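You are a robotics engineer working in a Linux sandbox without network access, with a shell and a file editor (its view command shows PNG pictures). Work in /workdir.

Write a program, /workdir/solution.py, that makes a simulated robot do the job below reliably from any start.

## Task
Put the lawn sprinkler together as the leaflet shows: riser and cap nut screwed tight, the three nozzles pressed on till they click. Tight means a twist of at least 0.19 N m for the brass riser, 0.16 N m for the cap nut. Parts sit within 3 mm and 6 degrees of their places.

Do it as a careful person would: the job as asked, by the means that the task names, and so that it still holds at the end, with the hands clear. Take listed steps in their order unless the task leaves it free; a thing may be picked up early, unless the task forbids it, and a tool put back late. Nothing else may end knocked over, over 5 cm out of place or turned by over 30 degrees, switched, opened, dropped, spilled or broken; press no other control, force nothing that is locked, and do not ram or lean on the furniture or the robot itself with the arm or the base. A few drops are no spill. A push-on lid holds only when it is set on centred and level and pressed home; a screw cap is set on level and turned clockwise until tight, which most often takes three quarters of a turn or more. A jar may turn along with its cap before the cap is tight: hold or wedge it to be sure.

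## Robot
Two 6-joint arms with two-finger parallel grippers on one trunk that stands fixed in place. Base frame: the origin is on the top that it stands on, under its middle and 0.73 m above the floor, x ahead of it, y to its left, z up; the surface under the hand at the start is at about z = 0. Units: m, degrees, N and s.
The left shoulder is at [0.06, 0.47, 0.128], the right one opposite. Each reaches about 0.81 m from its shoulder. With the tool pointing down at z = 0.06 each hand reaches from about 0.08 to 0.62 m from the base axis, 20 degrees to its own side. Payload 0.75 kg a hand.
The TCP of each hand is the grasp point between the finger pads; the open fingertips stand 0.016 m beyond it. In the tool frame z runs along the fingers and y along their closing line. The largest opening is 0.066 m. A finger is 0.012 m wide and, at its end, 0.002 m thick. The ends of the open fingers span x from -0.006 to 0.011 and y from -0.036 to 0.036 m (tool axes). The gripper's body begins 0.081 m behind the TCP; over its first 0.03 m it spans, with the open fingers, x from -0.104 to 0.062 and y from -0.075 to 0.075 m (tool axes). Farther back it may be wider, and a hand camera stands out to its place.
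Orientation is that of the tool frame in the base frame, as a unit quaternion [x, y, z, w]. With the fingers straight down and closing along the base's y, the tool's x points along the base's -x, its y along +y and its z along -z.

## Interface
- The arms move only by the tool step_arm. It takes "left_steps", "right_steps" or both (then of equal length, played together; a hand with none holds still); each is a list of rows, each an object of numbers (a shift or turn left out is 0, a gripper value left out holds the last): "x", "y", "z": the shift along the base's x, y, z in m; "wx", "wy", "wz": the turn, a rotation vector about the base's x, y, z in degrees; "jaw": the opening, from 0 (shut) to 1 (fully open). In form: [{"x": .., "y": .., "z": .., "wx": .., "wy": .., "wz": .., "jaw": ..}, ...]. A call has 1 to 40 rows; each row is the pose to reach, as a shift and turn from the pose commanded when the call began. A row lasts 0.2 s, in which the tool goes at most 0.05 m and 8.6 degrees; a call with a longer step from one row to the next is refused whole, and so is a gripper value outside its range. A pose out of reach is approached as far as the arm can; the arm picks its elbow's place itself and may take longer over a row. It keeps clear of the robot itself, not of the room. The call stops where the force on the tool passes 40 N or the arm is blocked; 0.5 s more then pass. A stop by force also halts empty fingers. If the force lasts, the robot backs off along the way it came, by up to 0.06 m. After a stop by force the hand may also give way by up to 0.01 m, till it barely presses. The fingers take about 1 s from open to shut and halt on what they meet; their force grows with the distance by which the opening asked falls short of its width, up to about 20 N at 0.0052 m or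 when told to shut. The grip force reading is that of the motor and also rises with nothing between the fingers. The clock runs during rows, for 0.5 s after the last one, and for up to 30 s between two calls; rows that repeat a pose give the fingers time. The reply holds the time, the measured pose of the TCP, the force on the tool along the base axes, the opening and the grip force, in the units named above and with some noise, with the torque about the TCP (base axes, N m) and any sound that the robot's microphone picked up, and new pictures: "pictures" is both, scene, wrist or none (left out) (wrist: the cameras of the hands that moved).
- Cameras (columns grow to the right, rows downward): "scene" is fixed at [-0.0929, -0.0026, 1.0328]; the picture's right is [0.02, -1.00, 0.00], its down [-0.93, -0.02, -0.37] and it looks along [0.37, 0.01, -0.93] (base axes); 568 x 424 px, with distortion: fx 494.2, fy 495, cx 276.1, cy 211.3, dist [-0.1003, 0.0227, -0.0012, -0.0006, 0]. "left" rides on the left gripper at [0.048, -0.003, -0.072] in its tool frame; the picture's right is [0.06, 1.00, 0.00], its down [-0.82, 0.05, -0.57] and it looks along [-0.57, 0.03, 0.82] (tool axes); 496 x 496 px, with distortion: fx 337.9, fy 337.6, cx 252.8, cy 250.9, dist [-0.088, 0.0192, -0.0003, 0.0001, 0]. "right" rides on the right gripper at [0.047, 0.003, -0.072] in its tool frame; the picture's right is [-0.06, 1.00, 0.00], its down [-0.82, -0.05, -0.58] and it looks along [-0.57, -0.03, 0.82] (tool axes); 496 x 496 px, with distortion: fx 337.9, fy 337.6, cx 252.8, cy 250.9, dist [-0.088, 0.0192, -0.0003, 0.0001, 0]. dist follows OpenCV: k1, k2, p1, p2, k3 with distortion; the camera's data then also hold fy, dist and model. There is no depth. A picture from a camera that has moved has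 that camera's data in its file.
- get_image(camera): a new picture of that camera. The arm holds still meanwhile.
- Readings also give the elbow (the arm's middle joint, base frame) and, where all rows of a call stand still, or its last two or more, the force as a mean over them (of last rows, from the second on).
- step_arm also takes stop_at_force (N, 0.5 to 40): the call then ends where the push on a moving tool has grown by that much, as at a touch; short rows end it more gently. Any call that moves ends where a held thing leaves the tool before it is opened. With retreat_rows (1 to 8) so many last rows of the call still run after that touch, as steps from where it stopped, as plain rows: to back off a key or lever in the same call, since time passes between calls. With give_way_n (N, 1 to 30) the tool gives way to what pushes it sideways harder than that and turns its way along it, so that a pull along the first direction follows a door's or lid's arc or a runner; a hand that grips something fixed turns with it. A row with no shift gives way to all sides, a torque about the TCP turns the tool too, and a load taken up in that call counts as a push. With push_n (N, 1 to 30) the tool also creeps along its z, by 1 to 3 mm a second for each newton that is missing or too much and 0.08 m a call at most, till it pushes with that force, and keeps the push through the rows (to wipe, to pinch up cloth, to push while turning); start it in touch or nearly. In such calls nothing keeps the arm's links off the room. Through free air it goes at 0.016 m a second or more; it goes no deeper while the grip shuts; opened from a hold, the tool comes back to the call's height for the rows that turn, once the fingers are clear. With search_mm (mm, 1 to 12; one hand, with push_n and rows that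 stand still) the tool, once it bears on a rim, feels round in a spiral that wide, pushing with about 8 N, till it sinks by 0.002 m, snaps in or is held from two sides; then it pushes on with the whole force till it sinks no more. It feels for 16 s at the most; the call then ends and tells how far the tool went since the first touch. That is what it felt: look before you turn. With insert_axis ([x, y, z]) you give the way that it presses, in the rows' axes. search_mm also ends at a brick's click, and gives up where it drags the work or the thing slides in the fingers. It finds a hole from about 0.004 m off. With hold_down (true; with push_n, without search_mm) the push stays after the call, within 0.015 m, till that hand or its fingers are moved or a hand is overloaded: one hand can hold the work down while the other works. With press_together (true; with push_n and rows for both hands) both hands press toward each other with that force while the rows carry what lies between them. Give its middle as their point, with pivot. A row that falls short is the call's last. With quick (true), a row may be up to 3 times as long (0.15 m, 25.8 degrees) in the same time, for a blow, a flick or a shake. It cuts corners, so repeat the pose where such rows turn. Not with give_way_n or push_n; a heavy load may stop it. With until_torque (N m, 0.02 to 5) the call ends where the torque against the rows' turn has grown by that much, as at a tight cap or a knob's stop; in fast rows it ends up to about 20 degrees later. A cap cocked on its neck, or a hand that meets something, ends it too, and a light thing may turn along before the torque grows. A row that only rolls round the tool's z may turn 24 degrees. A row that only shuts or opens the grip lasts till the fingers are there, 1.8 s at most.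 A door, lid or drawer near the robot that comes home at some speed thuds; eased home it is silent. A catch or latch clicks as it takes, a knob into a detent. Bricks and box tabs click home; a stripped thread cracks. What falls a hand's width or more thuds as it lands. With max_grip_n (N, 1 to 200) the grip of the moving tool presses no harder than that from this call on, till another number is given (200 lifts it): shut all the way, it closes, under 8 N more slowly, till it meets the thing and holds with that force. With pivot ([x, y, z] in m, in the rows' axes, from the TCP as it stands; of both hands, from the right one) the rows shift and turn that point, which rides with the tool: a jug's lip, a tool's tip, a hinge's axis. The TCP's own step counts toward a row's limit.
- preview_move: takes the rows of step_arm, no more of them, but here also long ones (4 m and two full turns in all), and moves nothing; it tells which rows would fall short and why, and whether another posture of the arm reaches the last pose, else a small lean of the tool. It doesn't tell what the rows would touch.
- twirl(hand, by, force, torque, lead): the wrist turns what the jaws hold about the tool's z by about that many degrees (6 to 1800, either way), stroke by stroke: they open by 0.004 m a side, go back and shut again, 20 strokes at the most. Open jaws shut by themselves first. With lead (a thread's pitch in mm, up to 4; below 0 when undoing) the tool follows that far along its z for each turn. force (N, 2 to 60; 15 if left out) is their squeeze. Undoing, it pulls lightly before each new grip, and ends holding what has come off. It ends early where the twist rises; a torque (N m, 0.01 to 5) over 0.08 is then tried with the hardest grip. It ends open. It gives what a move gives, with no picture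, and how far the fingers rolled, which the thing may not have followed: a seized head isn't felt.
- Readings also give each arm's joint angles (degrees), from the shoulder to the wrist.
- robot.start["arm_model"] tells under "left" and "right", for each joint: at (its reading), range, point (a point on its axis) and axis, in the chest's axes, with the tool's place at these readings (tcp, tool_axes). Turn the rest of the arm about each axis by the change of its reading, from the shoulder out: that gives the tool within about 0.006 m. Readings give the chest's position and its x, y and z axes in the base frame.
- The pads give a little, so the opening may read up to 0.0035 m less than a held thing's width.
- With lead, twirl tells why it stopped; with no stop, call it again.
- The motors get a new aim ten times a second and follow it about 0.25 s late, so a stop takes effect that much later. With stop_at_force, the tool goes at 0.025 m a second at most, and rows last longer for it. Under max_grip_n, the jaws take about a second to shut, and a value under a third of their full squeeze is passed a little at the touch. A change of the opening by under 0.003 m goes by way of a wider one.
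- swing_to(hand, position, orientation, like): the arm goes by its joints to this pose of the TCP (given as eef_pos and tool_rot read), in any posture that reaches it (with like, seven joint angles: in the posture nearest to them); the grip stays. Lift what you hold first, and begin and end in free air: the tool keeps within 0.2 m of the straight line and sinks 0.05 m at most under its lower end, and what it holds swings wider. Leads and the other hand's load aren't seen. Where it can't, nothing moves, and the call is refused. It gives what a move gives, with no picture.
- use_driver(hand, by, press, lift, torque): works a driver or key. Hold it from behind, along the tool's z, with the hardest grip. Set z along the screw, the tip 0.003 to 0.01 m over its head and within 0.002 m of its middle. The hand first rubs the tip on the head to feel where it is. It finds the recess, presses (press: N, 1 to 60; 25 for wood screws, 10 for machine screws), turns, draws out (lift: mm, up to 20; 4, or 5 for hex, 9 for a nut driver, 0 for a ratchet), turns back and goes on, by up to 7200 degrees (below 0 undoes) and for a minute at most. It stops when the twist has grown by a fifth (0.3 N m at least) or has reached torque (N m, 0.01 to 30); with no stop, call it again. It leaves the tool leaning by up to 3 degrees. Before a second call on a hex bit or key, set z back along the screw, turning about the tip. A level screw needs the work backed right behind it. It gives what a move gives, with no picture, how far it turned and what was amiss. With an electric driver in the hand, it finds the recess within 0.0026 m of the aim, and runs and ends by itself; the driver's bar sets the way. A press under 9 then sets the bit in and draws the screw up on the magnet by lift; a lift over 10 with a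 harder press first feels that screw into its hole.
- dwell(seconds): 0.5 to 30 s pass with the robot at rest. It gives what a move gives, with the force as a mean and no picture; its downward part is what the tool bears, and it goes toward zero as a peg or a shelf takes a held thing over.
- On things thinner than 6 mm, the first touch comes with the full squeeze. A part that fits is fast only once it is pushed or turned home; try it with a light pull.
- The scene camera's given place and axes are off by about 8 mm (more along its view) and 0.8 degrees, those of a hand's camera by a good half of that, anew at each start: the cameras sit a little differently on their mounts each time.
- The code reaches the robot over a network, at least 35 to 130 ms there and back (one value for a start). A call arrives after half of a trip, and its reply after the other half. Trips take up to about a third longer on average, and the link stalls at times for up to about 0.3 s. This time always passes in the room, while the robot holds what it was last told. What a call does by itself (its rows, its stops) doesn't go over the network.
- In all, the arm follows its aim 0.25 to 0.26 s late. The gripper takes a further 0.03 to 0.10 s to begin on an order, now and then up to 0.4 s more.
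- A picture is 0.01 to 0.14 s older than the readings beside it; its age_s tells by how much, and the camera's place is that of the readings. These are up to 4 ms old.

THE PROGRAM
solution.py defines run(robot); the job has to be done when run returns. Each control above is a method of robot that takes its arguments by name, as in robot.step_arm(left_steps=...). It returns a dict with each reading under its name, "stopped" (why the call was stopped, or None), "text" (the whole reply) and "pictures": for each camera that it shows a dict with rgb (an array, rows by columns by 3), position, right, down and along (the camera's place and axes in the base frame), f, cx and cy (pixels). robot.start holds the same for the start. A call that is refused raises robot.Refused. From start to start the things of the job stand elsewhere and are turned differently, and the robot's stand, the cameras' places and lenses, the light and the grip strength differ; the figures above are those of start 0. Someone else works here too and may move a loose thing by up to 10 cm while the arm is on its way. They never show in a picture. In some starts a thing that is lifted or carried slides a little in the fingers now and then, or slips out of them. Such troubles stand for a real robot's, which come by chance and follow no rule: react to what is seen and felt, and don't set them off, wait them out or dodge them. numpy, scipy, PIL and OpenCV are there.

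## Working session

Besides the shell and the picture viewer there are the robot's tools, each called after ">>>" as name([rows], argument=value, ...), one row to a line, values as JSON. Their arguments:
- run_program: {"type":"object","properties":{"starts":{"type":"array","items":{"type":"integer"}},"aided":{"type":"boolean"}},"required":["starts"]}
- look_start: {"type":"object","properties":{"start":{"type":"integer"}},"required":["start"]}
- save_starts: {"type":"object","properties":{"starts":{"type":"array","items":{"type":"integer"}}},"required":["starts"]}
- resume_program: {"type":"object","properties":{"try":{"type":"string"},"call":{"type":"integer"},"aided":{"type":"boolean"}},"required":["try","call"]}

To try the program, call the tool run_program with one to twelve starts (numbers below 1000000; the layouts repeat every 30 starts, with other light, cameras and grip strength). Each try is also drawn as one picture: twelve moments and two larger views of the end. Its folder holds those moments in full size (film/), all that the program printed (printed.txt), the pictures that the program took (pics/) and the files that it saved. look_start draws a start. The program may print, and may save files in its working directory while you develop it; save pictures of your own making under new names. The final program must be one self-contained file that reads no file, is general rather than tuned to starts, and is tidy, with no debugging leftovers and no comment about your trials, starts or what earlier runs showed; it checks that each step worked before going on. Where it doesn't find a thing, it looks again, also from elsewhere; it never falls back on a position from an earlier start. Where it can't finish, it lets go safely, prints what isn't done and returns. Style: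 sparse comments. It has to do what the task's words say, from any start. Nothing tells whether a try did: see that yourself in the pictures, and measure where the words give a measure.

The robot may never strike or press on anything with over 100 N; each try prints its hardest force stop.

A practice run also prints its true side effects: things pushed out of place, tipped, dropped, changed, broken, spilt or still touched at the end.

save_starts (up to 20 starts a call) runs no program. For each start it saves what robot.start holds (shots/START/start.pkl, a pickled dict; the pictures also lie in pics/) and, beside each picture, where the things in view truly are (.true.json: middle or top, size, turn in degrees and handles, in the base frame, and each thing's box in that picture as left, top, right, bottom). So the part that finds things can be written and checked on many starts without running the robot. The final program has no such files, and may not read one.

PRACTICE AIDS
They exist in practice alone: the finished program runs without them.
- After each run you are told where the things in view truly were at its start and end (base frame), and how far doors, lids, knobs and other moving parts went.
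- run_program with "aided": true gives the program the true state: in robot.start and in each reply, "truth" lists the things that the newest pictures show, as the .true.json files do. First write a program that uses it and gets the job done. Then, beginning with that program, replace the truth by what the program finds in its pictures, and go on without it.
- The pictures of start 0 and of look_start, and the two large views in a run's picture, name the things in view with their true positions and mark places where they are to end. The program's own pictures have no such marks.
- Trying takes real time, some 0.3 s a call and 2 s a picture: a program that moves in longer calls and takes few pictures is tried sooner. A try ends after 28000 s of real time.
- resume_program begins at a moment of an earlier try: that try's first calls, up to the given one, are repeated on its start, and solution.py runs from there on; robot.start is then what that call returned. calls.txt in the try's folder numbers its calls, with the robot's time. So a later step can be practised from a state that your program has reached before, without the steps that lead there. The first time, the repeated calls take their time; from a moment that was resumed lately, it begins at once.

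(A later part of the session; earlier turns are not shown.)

View /workdir/view/a.png

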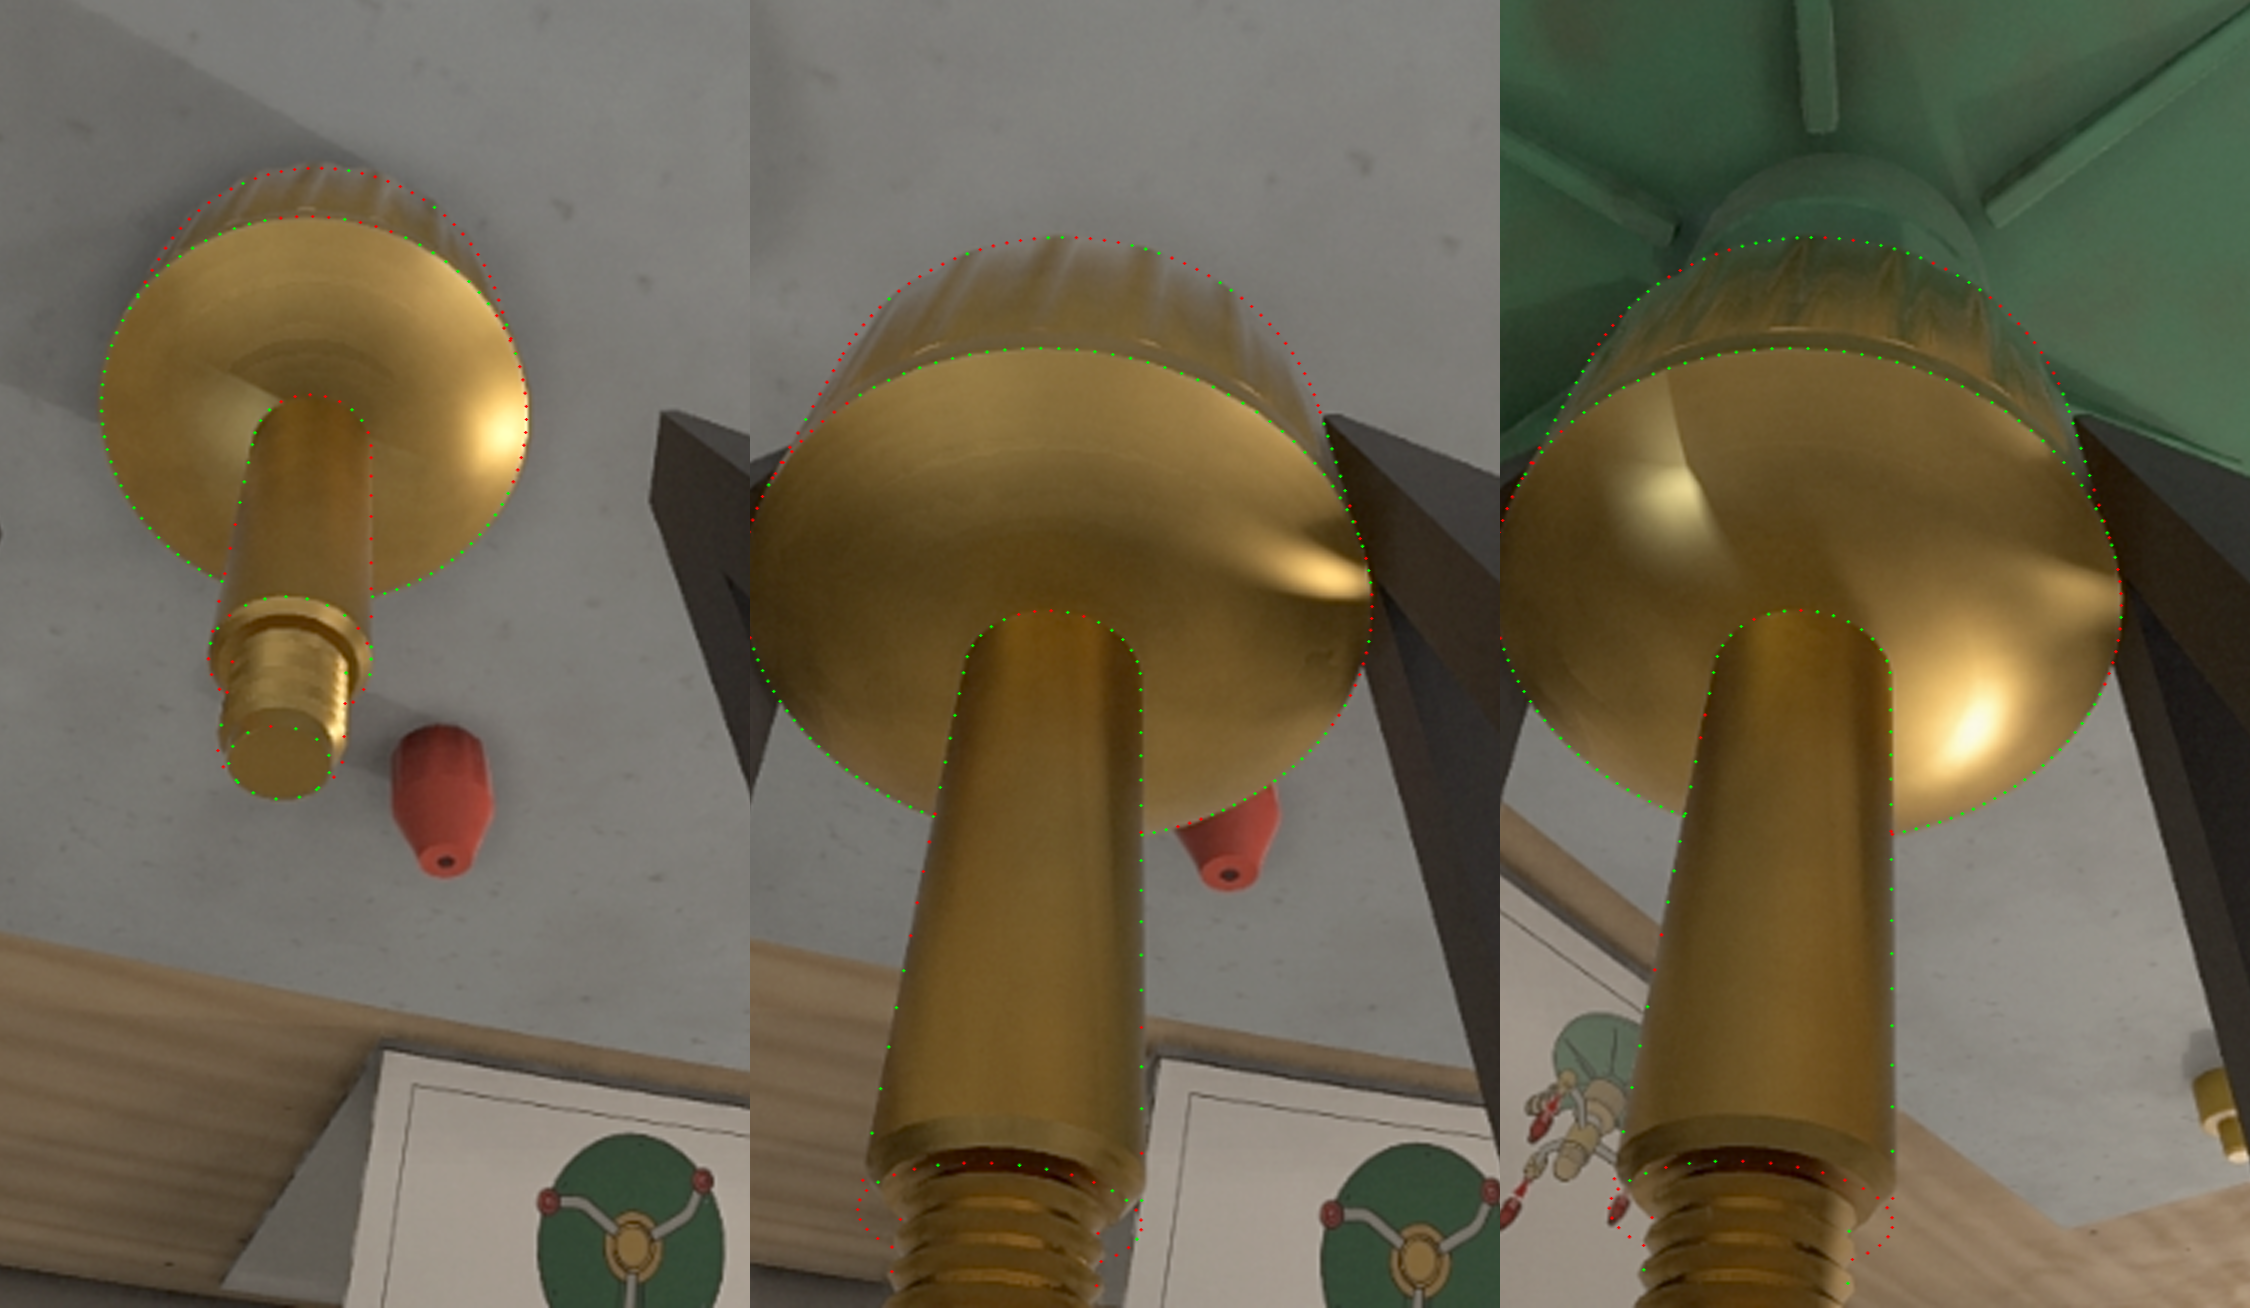

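```bash
cd /workdir; ls; ls src dev tools runs; wc -l src/* dev/*; cat src/10_geometry.py src/20_shapes.py
```

```text
__pycache__
dev
exp1.py
exp2.py
exp3.py
exp4.py
pics
runs
shots
solution.py
src
start0
tools
view
dev:
build.sh
exp5.py
exp6.py
hooks.py
mock.py
offline.py

runs:
002_start1
004_start0
005_start0
006_start0
007_start0
007_start7
007_start9
008_start0
008_start2
008_start7
008_start9
009_start16
009_start7
010_start0
010_start7

src:
10_geometry.py
20_shapes.py
30_vision.py
40_arm.py
50_bench.py
60_hands.py

tools:
base.py
dog.py
kin.py
kin0.py
mock.py
mont.py
sheet.py
vis.py
  116 src/10_geometry.py
   97 src/20_shapes.py
  177 src/30_vision.py
  153 src/40_arm.py
  128 src/50_bench.py
  126 src/60_hands.py
    2 dev/build.sh
   81 dev/exp5.py
   35 dev/exp6.py
   96 dev/hooks.py
   30 dev/mock.py
   30 dev/offline.py
 1071 total
"""Assembles the lawn sprinkler. Lengths are in metres and angles in degrees unless a name says otherwise."""
import cv2
import numpy as np
from numpy.linalg import inv, norm
from scipy.optimize import least_squares

MM = 0.001
BOARD = 0.012
UP = np.array([0.0, 0.0, 1.0])
DOWN = np.diag([-1.0, 1.0, -1.0])


class Failure(Exception):
    """A step did not work out."""


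# ---------------------------------------------------------------- geometry

def unit(v):
    return v / (norm(v, axis=-1, keepdims=True) + 1e-12)


def rot(x=0.0, y=0.0, z=0.0):
    return cv2.Rodrigues(np.radians([float(x), float(y), float(z)]))[0]


def rotvec(R):
    v = np.array([R[2, 1] - R[1, 2], R[0, 2] - R[2, 0], R[1, 0] - R[0, 1]])
    return unit(v) * np.degrees(np.arctan2(norm(v), np.trace(R) - 1))


def pose(p=(0, 0, 0), R=np.eye(3)):
    T = np.eye(4)
    T[:3, :3], T[:3, 3] = R, p
    return T


def apply(T, X):
    return X @ T[:3, :3].T + T[:3, 3]


def raised(T, dz):
    return pose(UP * dz) @ T


def tilt(a, b=UP):
    return np.degrees(np.arctan2(norm(np.cross(a, b)), a @ b))


def bearing(v):
    return np.degrees(np.arctan2(v[1], v[0]))


def wrap(angle, period=360):
    return (angle + period / 2) % period - period / 2


def leaning(angle, towards):
    return rot(z=towards) @ rot(y=angle)


# ---------------------------------------------------------------- kinematics

SHOULDER = {'left': np.array([0.06, 0.47, 0.128]), 'right': np.array([0.06, -0.47, 0.128])}
LINKS = np.array([[0, 0, 0], [59.55, 0, 300], [0, 0, 200], [0, 0, 100], [0, 0, 104.7], [0, 0, 95]]) * MM
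AXES = np.eye(3)[[2, 1, 1, 2, 1, 2]]
LOWEST = np.array([-150, -75, 27, -110, 14, -172])
HIGHEST = np.array([150, 66, 150, 110, 120, 172])


def chain(q):
    """Tool pose from the shoulder, with each joint's place and axis."""
    p, R, places, axes = np.zeros(3), np.eye(3), [], []
    for angle, axis, link in zip(q, AXES, LINKS):
        places.append(p)
        axes.append(R @ axis)
        R = R @ rot(*axis * angle)
        p = p + R @ link
    return pose(p, R), np.array(places), np.array(axes)


def jacobian(q, point=(0, 0, 0)):
    """Shift of a point on the tool and turn of the tool, per degree of each joint."""
    T, places, axes = chain(q)
    return np.vstack([np.radians(np.cross(axes, apply(T, np.array(point)) - places).T), axes.T])


def joints_for(T):
    """Elbow-up joint angles for a tool pose given from the shoulder, or None."""
    upper, fore, hand = norm(LINKS[1]), LINKS[2, 2] + LINKS[3, 2], LINKS[4, 2] + LINKS[5, 2]
    wrist = T[:3, 3] - hand * T[:3, 2]
    cosine = (wrist @ wrist - upper ** 2 - fore ** 2) / (2 * upper * fore)
    if abs(cosine) > 1:
        return None
    bend, crank = np.arccos(cosine), np.arctan2(LINKS[1, 0], LINKS[1, 2])
    lift = np.arctan2(norm(wrist[:2]), wrist[2]) - np.arctan2(fore * np.sin(bend), upper + fore * cosine)
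    q = np.r_[bearing(wrist), np.degrees([lift - crank, bend + crank])]
    M = leaning(q[1] + q[2], q[0]).T @ T[:3, :3]
    return np.r_[q, bearing(M[:, 2]), np.degrees(np.arccos(min(M[2, 2], 1))), bearing([-M[2, 0], M[2, 1]])]


def difference(goal, T):
    return np.r_[goal[:3, 3] - T[:3, 3], rotvec(goal[:3, :3] @ T[:3, :3].T)]


def read_joints(side, reply):
    """The rounded joint readings, refined by the finer reading of the tool's pose."""
    q = np.delete(reply[side + '_joint angles'], 2) * ([-1, 1, 1, -1, 1, -1] if side == 'left' else 1.0)
    quat = np.array(reply[side + '_tool_rot'])
    R = rot(*unit(quat[:3]) * 2 * np.degrees(np.arctan2(norm(quat[:3]), quat[3])))
    error = difference(pose(reply[side + '_eef_pos'] - SHOULDER[side], R), chain(q)[0])
    weight = 1 / np.repeat([0.1 * MM, 0.046], 3)
    J = jacobian(q) * weight[:, None]
    return q + np.linalg.solve(J.T @ J + np.eye(6) / 0.04 ** 2, J.T @ (error * weight))


# ---------------------------------------------------------------- the parts

class Shape:
    """A body of revolution. The profile is (radius, height) in mm, counter-clockwise."""

    def __init__(self, profile, creases=(), hidden=()):
        self.profile = np.array(profile) * MM
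        self.creases, self.hidden = creases, hidden
        self.sides = np.roll(self.profile, -1, 0) - self.profile
        self.normals = unit(self.sides[:, ::-1] * [1, -1])
        self.radius, self.height = self.profile.max(0)
        corners = np.round(self.profile * 1e4).astype(np.int32) + np.int32([0, 4])
        corners[corners[:, 0] == 0, 0] = -10
        solid = cv2.fillPoly(np.zeros(corners.max(0)[::-1] + 5, np.uint8), [corners], 1)
        self.solid = cv2.erode(solid, np.ones((5, 5), np.uint8)) > 0
        around = np.radians(np.arange(0, 360, 15))
        self.rings = np.stack([np.c_[r * np.cos(around), r * np.sin(around), around * 0 + z] for r, z in self.profile])

    def blocks(self, X, directions):
        reach = np.linspace(0, 1, 40)[1:, None] ** 1.5 * np.hypot(2 * self.radius, self.height)
        Y = (X[:, None] + directions[:, None] * reach) * 1e4
        rows = np.clip(Y[..., 2] + 4.5, 0, self.solid.shape[0] - 1).astype(int)
        columns = np.minimum(np.hypot(Y[..., 0], Y[..., 1]) + 0.5, self.solid.shape[1] - 1).astype(int)
        return self.solid[rows, columns].any(1)

    def edges(self, eye, spacing):
        """Visible edge points, their tangents, and whether each is on the outline."""
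        away, above = np.hypot(eye[0], eye[1]) + 1e-9, eye[2]
        points, tangents, grazing = [], [], []
        for i, (r, z) in enumerate(self.profile):
            before, after = self.normals[i - 1], self.normals[i]
            if r > 0 and i not in self.hidden:
                count = max(12, int(2 * np.pi * r / spacing))
                f = (np.arange(count) + 0.5) * 2 * np.pi / count
                one, two = [n[0] * (away * np.cos(f) - r) + n[1] * (above - z) > 0 for n in (before, after)]
                graze = (one ^ two) & (before[0] * after[1] > before[1] * after[0])
                keep = graze | (one & two & (i in self.creases))
                f = f[keep]
                points.append(np.c_[r * np.cos(f), r * np.sin(f), f * 0 + z])
                tangents.append(np.c_[-np.sin(f), np.cos(f), f * 0])
                grazing.append(graze[keep])
            cosine = (after[0] * r - after[1] * (above - z)) / (after[0] * away) if after[0] > 0.05 else 2
            if abs(cosine) < 1:
                count = max(1, round(norm(self.sides[i]) * away / norm(eye) / spacing))
                along = self.profile[i] + self.sides[i] * (np.arange(count)[:, None] + 0.5) / count
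                for sign in (1, -1):
                    plane = np.array([[cosine, sign * np.sqrt(1 - cosine ** 2), 0], UP])
                    points.append(along @ plane)
                    tangents.append(np.tile(unit(self.sides[i]) @ plane, (count, 1)))
                    grazing.append(np.ones(count, bool))
        R = rot(z=bearing(eye))
        X, tangents, grazing = np.vstack(points) @ R.T, np.vstack(tangents) @ R.T, np.concatenate(grazing)
        back = unit(eye - X)
        seen = ~self.blocks(X, back)
        return X[seen], tangents[seen], (grazing & ~self.blocks(X, -back))[seen]


class Part:
    """A kind of part: its shapes with their offsets, its colour, and the band (mm) where it is gripped."""

    def __init__(self, name, colour, shape, band=None, extras=()):
        self.name, self.colour, self.shape = name, colour, shape
        self.band = np.array(band or (0, 0)) * MM
        self.pieces = [(shape, np.zeros(3)), *extras]
        self.points = np.vstack([s.rings.reshape(-1, 3) + offset for s, offset in self.pieces])
        self.width, self.height = 2 * shape.radius, shape.height

    def core(self, X):
        """For points on the surface, points deep inside the same piece."""
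        offsets = np.array([offset for _, offset in self.pieces])
        nearest = offsets[np.argmin(norm(X[:, None] - offsets, axis=2), 1)]
        return nearest + UP * np.clip(X[:, 2:], 0.2 * self.height, 0.8 * self.height)

    def edges(self, eye, spacing):
        found = [(offset, *s.edges(eye - offset, spacing)) for s, offset in self.pieces]
        return [np.concatenate(column) for column in zip(*[(X + offset, t, o) for offset, X, t, o in found])]


SPIGOTS = [rot(z=angle)[:, 0] * 80 * MM for angle in (0, 120, 240)]
SPIGOT_SHAPE = Shape([(0, 0), (9.3, 0), (9.3, 12.7), (4.6, 12.7), (4.6, 22), (0, 22)], (2, 3, 4))

FOOT = Part('foot', 'green', Shape([(0, 0), (82, 0), (82, 4.5), (20.9, 24), (20.9, 43.5), (10.25, 43.5),
                                    (10.25, 20), (0, 20)], (4, 5), (3, 6)))
SCREEN = Part('grit screen', 'blue', Shape([(0, 0), (9.7, 0), (9.7, 17.4), (14.46, 17.4), (14.46, 26.5),
                                            (8.65, 26.5), (8.65, 3), (0, 3)], (4, 5), (6,)), (18, 26.5))
RISER = Part('brass riser', 'brass', Shape([(22, 0), (25.35, 0), (25.35, 22), (6.5, 25.8), (6.5, 68), (5.4, 68),
                                            (5.4, 78), (4.4, 79), (0, 79), (0, 20), (22, 20)], (2, 7), (10,)), (3, 22))
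BUSH = Part('bearing bush', 'white', Shape([(7.47, 0), (13.9, 0), (13.9, 12.1), (7.47, 12.1)], (0, 1, 2, 3)), (2, 12))
ROTOR = Part('rotor', 'yellow', Shape([(7.1, 0), (17.9, 0), (17.9, 24.7), (7.1, 24.7)], (2, 3)), (13, 24.7),
             [(SPIGOT_SHAPE, offset) for offset in SPIGOTS])
NUT = Part('cap nut', 'brass', Shape([(6, 0), (14.7, 0), (14.7, 12.9), (12, 17.5), (7, 20.4), (0, 22), (0, 12),
                                      (6, 12)], (0,), (7,)), (2, 13))
NOZZLE = Part('nozzle', 'red', Shape([(4.9, 0), (8.85, 0), (8.85, 12.3), (4.43, 23.7), (1.15, 23.7), (1.15, 10),
                                      (4.9, 10)], (0, 4), (5, 6)), (2, 12.3))
SPIGOT = Part('spigot', 'yellow', SPIGOT_SHAPE)
```

```bash
cd /workdir; cat src/30_vision.py src/40_arm.py
```

```text
# ---------------------------------------------------------------- pictures

MOUNT = {'left': pose(np.array([47.4, -2.7, -71.6]) * MM, rot(-28.06, -26.42, 83.61)),
         'right': pose(np.array([47.4, 2.9, -71.3]) * MM, rot(-26.86, -28.50, 90.19))}
# One finger as its camera sees it, in the tool frame, with y counted from its inner face.
FINGER_OUTLINE = np.array([[14.3, 12.7, -10], [9.59, 0.04, 15.59], [-0.7, -0.08, 15.29], [-9.68, 2.4, -10]]) * MM
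FINGER_HULL = np.array([[10, 0, 16], [-1, 0, 16], [10, 2, 15], [-1, 2, 15], [24, 0, -62], [-31, 7, -72],
                        [24, 40, -62], [-31, 42, -72]]) * MM


def fingers(points, width):
    return np.array([(points + [0, width / 2, 0]) * [1, sign, 1] for sign in (1, -1)])


class View:
    """A picture from a hand's camera. Its pose follows the arm's calibration."""

    grids = {}

    def __init__(self, arm, picture):
        self.arm, self.q, self.width, self.rgb = arm, arm.q, arm.width, picture['rgb']
        self.focus = np.array([picture['f'], picture.get('fy', picture['f'])])
        self.centre = np.array([picture['cx'], picture['cy']])
        self.dist = np.array(picture.get('dist', np.zeros(5)))
        self.size = np.array(self.rgb.shape[1::-1])
        self.log = cv2.GaussianBlur(np.log(self.rgb.astype(np.float32) + 12), (0, 0), 0.7)
        if arm.side not in self.grids:
            K = np.array([[self.focus[0], 0, self.centre[0]], [0, self.focus[1], self.centre[1]], [0, 0, 1]])
            uv = np.indices(self.size).T.reshape(-1, 1, 2).astype(np.float32)
            rays = cv2.undistortPointsIter(uv, K, self.dist, None, None, (cv2.TERM_CRITERIA_COUNT, 10, 0))
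            self.grids[arm.side] = rays.reshape(*self.size[::-1], 2)
        self.grid = self.grids[arm.side]
        self.update()

    def update(self):
        self.tool = self.arm.tool(self.q)
        self.camera = self.tool @ self.arm.mount
        self.eye = self.camera[:3, 3]
        self.hidden = self.cover(apply(self.tool, fingers(FINGER_HULL, self.width)), 4)

    def flat(self, X):
        P = (X - self.eye) @ self.camera[:3, :3]
        return P[..., :2] / np.maximum(P[..., 2:], 0.002)

    def pixels(self, X):
        xy = np.clip(self.flat(X), -3, 3)
        x, y, (k1, k2, p1, p2, k3) = xy[..., 0], xy[..., 1], self.dist
        r = x * x + y * y
        skew = np.stack([2 * p1 * x * y + p2 * (r + 2 * x * x), p1 * (r + 2 * y * y) + 2 * p2 * x * y], -1)
        return (xy * (1 + r * (k1 + r * (k2 + r * k3)))[..., None] + skew) * self.focus + self.centre

    def on_plane(self, uv, z):
        """Where the rays of these pixels meet a level plane."""
        u, v = np.clip(np.round(uv).astype(int), 0, self.size - 1).T
        ray = self.grid[v, u] @ self.camera[:3, :2].T + self.camera[:3, 2]
        return self.eye + ray * (z - self.eye[2]) / np.minimum(ray[..., 2:], -1e-3)

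    def cover(self, clouds, margin):
        """The pixels that these convex clouds of points cover."""
        canvas = np.zeros((800, 800), np.uint8)
        for cloud in clouds:
            cv2.fillConvexPoly(canvas, cv2.convexHull(np.int32(np.clip(self.flat(cloud), -40, 40) * 350 + 400.5)), 1)
        canvas = cv2.dilate(canvas, np.ones((2 * margin + 1,) * 2, np.uint8))
        return cv2.remap(canvas, self.grid * 350 + 400, None, cv2.INTER_NEAREST) > 0

    def shows(self, X, margin=3):
        uv = self.pixels(X)
        u, v = np.clip(uv.astype(int), 0, self.size - 1).T
        return ((uv > margin) & (uv < self.size - 1 - margin)).all(-1) & ~self.hidden[v, u]

    def across(self, X, tangents):
        uv = self.pixels(X)
        return uv, unit(self.pixels(X + tangents * 0.1 * MM) - uv)[:, ::-1] * [1, -1]

    def colour(self, name):
        """How surely each pixel has this colour, from 0 to 1."""
        r, g, b = self.log.transpose(2, 0, 1)
        score = {'green': (g - 0.6 * r - 0.4 * b - 0.08) / 0.15}[name]
        return np.clip(score, 0, 1)


def sample(image, uv):
    return cv2.remap(image, uv.astype(np.float32), None, cv2.INTER_LINEAR, borderValue=(np.nan,) * 3)


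def edge_offsets(image, uv, normals, outline, reach):
    """Distance along each normal to the nearest strong edge, and how clear that edge is."""
    steps = np.arange(-reach - 1, reach + 1.01, 0.5)
    line, along = uv[:, None] + normals[:, None] * steps[:, None], (normals[:, ::-1] * [-1, 1])[:, None]
    values = sum(sample(image, line + k * along) for k in (-1.5, 0, 1.5)) / 3
    change = np.nan_to_num(values[:, 4:] - values[:, :-4])
    light = change.mean(2)
    hue = norm(change - light[..., None], axis=2)
    strength, steps = np.where(outline[:, None], np.hypot(0.15 * light, hue), np.hypot(light, 2 * hue)), steps[2:-2]
    before, here, after = strength[:, :-2], strength[:, 1:-1], strength[:, 2:]
    peak = (here >= before) & (here > after) & (before > 0) & (after > 0)
    best = np.arange(len(uv)), np.argmax(peak * here * np.exp(-0.8 * (steps[1:-1] / reach) ** 2), 1)
    fine = 0.25 * (before - after) / np.minimum(before - 2 * here + after, -1e-9)
    return steps[1:-1][best[1]] + np.clip(fine[best], -0.25, 0.25), np.clip((here * peak)[best] / 0.06 - 0.33, 0, 1)


def colour_offsets(image, uv, normals, reach):
    """Distance along each outward normal to where the part's colour ends, and how clearly it ends."""
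    steps = np.arange(-reach - 4, reach + 5.0)
    values, n = sample(image, uv[:, None] + normals[:, None] * steps[:, None]), len(steps)
    drop = np.nan_to_num(sum(values[:, 4 - k:n - 4 - k] - values[:, 4 + k:n - 4 + k] for k in (1, 2, 4)) / 3)
    best = np.argmax(drop * np.exp(-0.5 * (steps[4:-4] / reach) ** 2), 1)
    return steps[4:-4][best], np.clip(drop[np.arange(len(uv)), best] * 2 - 0.5, 0, 1)


def fit(views, part, guess, doubt, rough=(), fine=(6, 4, 2.5, 2), axes=np.eye(3), held=False):
    """Moves the guessed pose till the part's edges lie on those in the pictures.

    doubt: how far the guess may be off, in mm along and degrees about the axes. rough, fine: search widths in
    pixels, for the border of the part's colour and for sharp edges. Returns the pose and the share of edges found.
    """
    T, spread = guess, np.array(doubt) * np.repeat([MM, 1], 3)
    masks = [np.where(view.hidden & (not held), np.float32('nan'), np.float32(1)) for view in views]
    colours = [view.colour(part.colour) * mask for view, mask in zip(views, masks)] if rough else masks
    logs = [view.log * mask[..., None] for view, mask in zip(views, masks)]
    share = 0.0
    for stage, reach in enumerate([*rough, *fine]):
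        J, offsets, clear = [], [], []
        by_colour = stage < len(rough)
        for view, colour, log in zip(views, colours, logs):
            eye = apply(inv(T), view.eye)
            local, tangents, outline = part.edges(eye, norm(eye) / view.focus[0] * 4)
            X = apply(T, local)
            keep = (view.shows(X) | held) & (outline | (not by_colour))
            if keep.sum() < 8:
                continue
            X, local, outline = X[keep], local[keep], outline[keep]
            uv, normals = view.across(X, tangents[keep] @ T[:3, :3].T)
            if by_colour:
                inner = view.pixels(apply(T, part.core(local)))
                normals *= np.sign(((uv - inner) * normals).sum(1))[:, None]
            offset, weight = (colour_offsets(colour, uv, normals, reach) if by_colour
                              else edge_offsets(log, uv, normals, outline, reach))
            moves = [*axes.T, *(np.radians(np.cross(axis, X - T[:3, 3])) for axis in axes.T)]
            J.append(np.stack([((view.pixels(X + 1e-5 * m) - uv) * normals).sum(1) * 1e5 for m in moves], 1))
            offsets.append(offset)
            clear.append(weight)
        if not J:
            return T, 0.0
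        J, offsets, clear = np.vstack(J), np.concatenate(offsets), np.concatenate(clear)
        home, step = (difference(guess, T).reshape(2, 3) @ axes).ravel(), np.zeros(6)
        for k in range(6):
            scale = max(2 if by_colour else 0.6, reach * 0.6 ** (k + 1 - by_colour))
            weight = clear / (1 + ((offsets - J @ step) / scale) ** 2) ** 2 / (9 if by_colour else 1)
            step = np.linalg.solve(J.T @ (J * weight[:, None]) + np.diag(spread ** -2.0),
                                   J.T @ (weight * offsets) + home / spread ** 2)
        share = np.mean(clear * (abs(offsets - J @ step) < (3 if by_colour else 1)))
        T = pose(T[:3, 3] + axes @ step[:3], rot(*axes @ step[3:]) @ T[:3, :3])
    return T, share


def find_fingers(views):
    """Where the tool point lies in the camera's frame, from the outline of the dark open fingers."""
    view = views[0]
    bright = np.median([v.log.mean(2) for v in views], 0).astype(np.float32)
    corners = apply(view.tool, fingers(FINGER_OUTLINE, view.width))
    points, tangents = [], []
    for sign, finger in zip((1, -1), corners):
        for a, b, count in zip(finger, finger[1:], (14, 8, 14)):
            points.append(a + (b - a) * np.linspace(0.1, 0.9, count)[:, None])
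            tangents.append(np.tile(sign * unit(b - a), (count, 1)))
    X = np.vstack(points)
    normals = view.across(X, np.vstack(tangents))[1]
    shift = np.zeros(3)
    for span, gap in ((16, 6), (4, 3), (1, 1.5), (0.3, 1)):
        shifts = shift + (np.indices((13, 13, 13)).reshape(3, -1).T - 6) / 6 * span * MM
        uv = view.pixels(X + shifts[:, None])
        contrast = np.nan_to_num(sample(bright, uv - gap * normals) - sample(bright, uv + gap * normals))
        shift = shifts[np.argmax(np.minimum(contrast, 1.2).mean(1))]
    return apply(inv(view.camera), view.tool[:3, 3] + shift)


# ---------------------------------------------------------------- the arms

JAW = 0.066
# Likely size of the errors: joint zeros, camera shift, camera turn, shoulder shift.
ERROR_SIZE = np.r_[2, 0.5, 0.6, 3, 2, 3, [6 * MM] * 3, [0.35] * 3, [2 * MM] * 3]


def friction(q):
    """How far friction holds each joint behind its command."""
    return np.array([0.09, 0.2 + 1.3 * norm(chain(q)[0][:2, 3]), 0.36, 0.24, 0.23, 0.2])


class Arm:
    """One arm, moved in true coordinates with its calibration and the friction of its joints allowed for."""

    def __init__(self, robot, side):
        self.robot, self.side = robot, side
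        self.q, self.width = read_joints(side, robot.start), robot.start[side + '_grip_width']
        self.lag, self.reply = np.zeros(6), robot.start
        self.calibrate(np.zeros(15))

    def calibrate(self, errors):
        self.errors, self.zeros, self.base = errors, errors[:6], SHOULDER[self.side] + errors[12:]
        self.mount = pose(errors[6:9]) @ MOUNT[self.side] @ pose(R=rot(*errors[9:12]))

    def tool(self, q=None):
        return pose(self.base) @ chain((self.q if q is None else q) + self.zeros)[0]

    def solve(self, T, slack=0):
        """Joint readings for a true tool pose; None if they come within the slack of a limit."""
        q = joints_for(pose(-self.base) @ T)
        if q is None:
            return None
        q = q - self.zeros
        q[5] = wrap(q[5])
        return q if (q > LOWEST + slack).all() and (q < HIGHEST - slack).all() else None

    def call(self, control, **arguments):
        self.reply = getattr(self.robot, control)(**arguments)
        q = read_joints(self.side, self.reply)
        self.lag = self.lag - (q - self.q)
        self.q, self.width = q, self.reply[self.side + '_grip_width']
        return self.reply

    def rows(self, rows, **options):
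        return self.call('step_arm', **{self.side + '_steps': rows}, **options)

    def play(self, waypoints, width=None, pace=1.0, touching=False, **options):
        """Goes through the joint waypoints; returns the reason if the move was stopped."""
        start = q = self.q
        commands, lag = [q + self.lag], np.clip(self.lag, -friction(q), friction(q))
        for target in waypoints:
            change, band = target - q, friction(target)
            heading = np.sign(change) * (abs(change) > 0.04)
            lag = np.where(heading, heading * band, lag)
            count = int(max(norm(jacobian(q)[:3] @ change) / 0.036, abs(change).max() / 7) / pace) + 1
            commands += [q + change * (i + 1) / count + lag for i in range(count)]
            q = target
        poses = [chain(commands[0])[0]]
        for a, b in zip(commands, commands[1:]):
            step = difference(chain(b)[0], poses[-1])
            count = int(max(norm(step[:3]) / 0.046, norm(step[3:]) / 8)) + 1
            poses += [chain(a + (b - a) * (i + 1) / count)[0] for i in range(count)]
        for first in range(0, len(poses) - 1, 40):
            rows = [dict(zip(('x', 'y', 'z', 'wx', 'wy', 'wz'), difference(T, poses[first]).tolist()))
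                    for T in poses[first + 1:first + 41]]
            if width is not None:
                rows[0]['jaw'] = float(min(width / JAW, 1))
            if self.rows(rows, **options)['stopped']:
                self.lag = np.zeros(6)
                return self.reply['stopped']
        self.lag = commands[-1] - self.q
        if not touching:
            moved = ((self.q - start) * heading > 0.2) | (abs(change) > 2)
            self.lag = np.where(moved, heading * band, np.clip(self.lag, -band, band))
        return None

    def line(self, goal, **options):
        """Goes straight to a pose nearby."""
        T = self.tool()
        step = difference(goal, T)
        count = int(norm(step[:3]) / 0.012) + 1
        between = [pose(T[:3, 3] + step[:3] * f, rot(*step[3:] * f) @ T[:3, :3]) for f in np.arange(1, count + 1) / count]
        waypoints = [q for q in (self.solve(T, -6) for T in between) if q is not None]
        if not waypoints:
            raise Failure('a pose is out of reach')
        return self.play(waypoints, **options)

    def miss(self, goal, tip):
        T = self.tool()
        return np.r_[apply(goal, tip) - apply(T, tip), difference(goal, T)[3:]]

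    def nudge(self, goal, tip, **options):
        """One small step to the goal. The wrist stands in for big joints that would have to reverse a little."""
        weight = 1 / np.array([0.25 * MM, 0.25 * MM, 0.7 * MM, 0.45, 0.45, 1.5])
        J, error = jacobian(self.q + self.zeros, tip) * weight[:, None], self.miss(goal, tip) * weight
        change, free = np.linalg.solve(J, error), np.ones(6, bool)
        for backward in ([0, 0.5, 0.35, 0.6, 0, 0.8], [0.04, 0.4, 0.3, 0.5, 0.1, 0.8]):
            free &= abs(change) > np.where(change * self.lag < 0, backward, [0, 0, 0, 0.35, 0, 0.3])
            change = np.zeros(6)
            if free.any():
                change[free] = np.linalg.lstsq(J[:, free], error, rcond=None)[0]
        return self.play([self.q + change * np.where(change * self.lag < 0, 0.7, 1)], **options)

    def approach(self, goal, tip, way=UP, side=0.7, tries=3):
        """Comes to the goal in shrinking steps against this direction, and corrects sideways to within so many mm."""
        for _ in range(12):
            error = self.miss(goal, tip)[:3]
            left = -error @ way
            off = norm(error + left * way)
            if -2.5 * MM < left < 1.0 * MM:
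                tries -= 1
                if off < side * MM or tries < 0:
                    break
            stay = max(0.45 * left - 1.2 * MM, 0) if left > 0 else left * (left > -2.5 * MM)
            stay = left if off > 3 * MM + 0.4 * left and left > 0 else stay
            target = pose(way * stay) @ goal
            if self.line(target) if norm(self.miss(target, tip)[:3]) > 0.02 else self.nudge(target, tip):
                raise Failure('the hand met something: ' + self.reply['stopped'])
            self.trace(goal, tip, way)

    def grip(self, width):
        self.rows([{'jaw': float(np.clip(width / JAW, 0, 1))}])
        for _ in range(4):
            before = self.width
            if abs(before - width) < 0.7 * MM:
                break
            self.rows([{}])
            if abs(self.width - before) < 0.2 * MM:
                break

    def look(self):
        return View(self, self.rows([{}], pictures='wrist')['pictures'][self.side])


def calibrate(arms, sightings, tips, foot):
    """Fits the arms' errors to sightings of the level foot and of the fingers. Returns the foot's place and the misfit."""
    def residuals(x):
        for arm, errors in zip(arms, x[2:].reshape(-1, 15)):
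            arm.calibrate(errors * ERROR_SIZE)
        out = []
        for arm, q, seen in sightings:
            T = arm.tool(q) @ arm.mount @ seen
            out += [(apply(T, UP * 0.02) - [*x[:2], BOARD + 0.02]) / (0.5 * MM), T[:2, 2] / np.radians(0.15)]
        out += [apply(arm.mount, tip) / (0.3 * MM) for arm, tip in tips.items()]
        return np.concatenate([*out, x[2:]])

    start = np.concatenate([foot[:2], *[arm.errors / ERROR_SIZE for arm in arms]])
    best = least_squares(residuals, start, loss='soft_l1', f_scale=2, x_scale='jac', max_nfev=20).x
    misfit = abs(residuals(best)[:5 * len(sightings)]).max()
    return np.array([*best[:2], BOARD]), misfit
```

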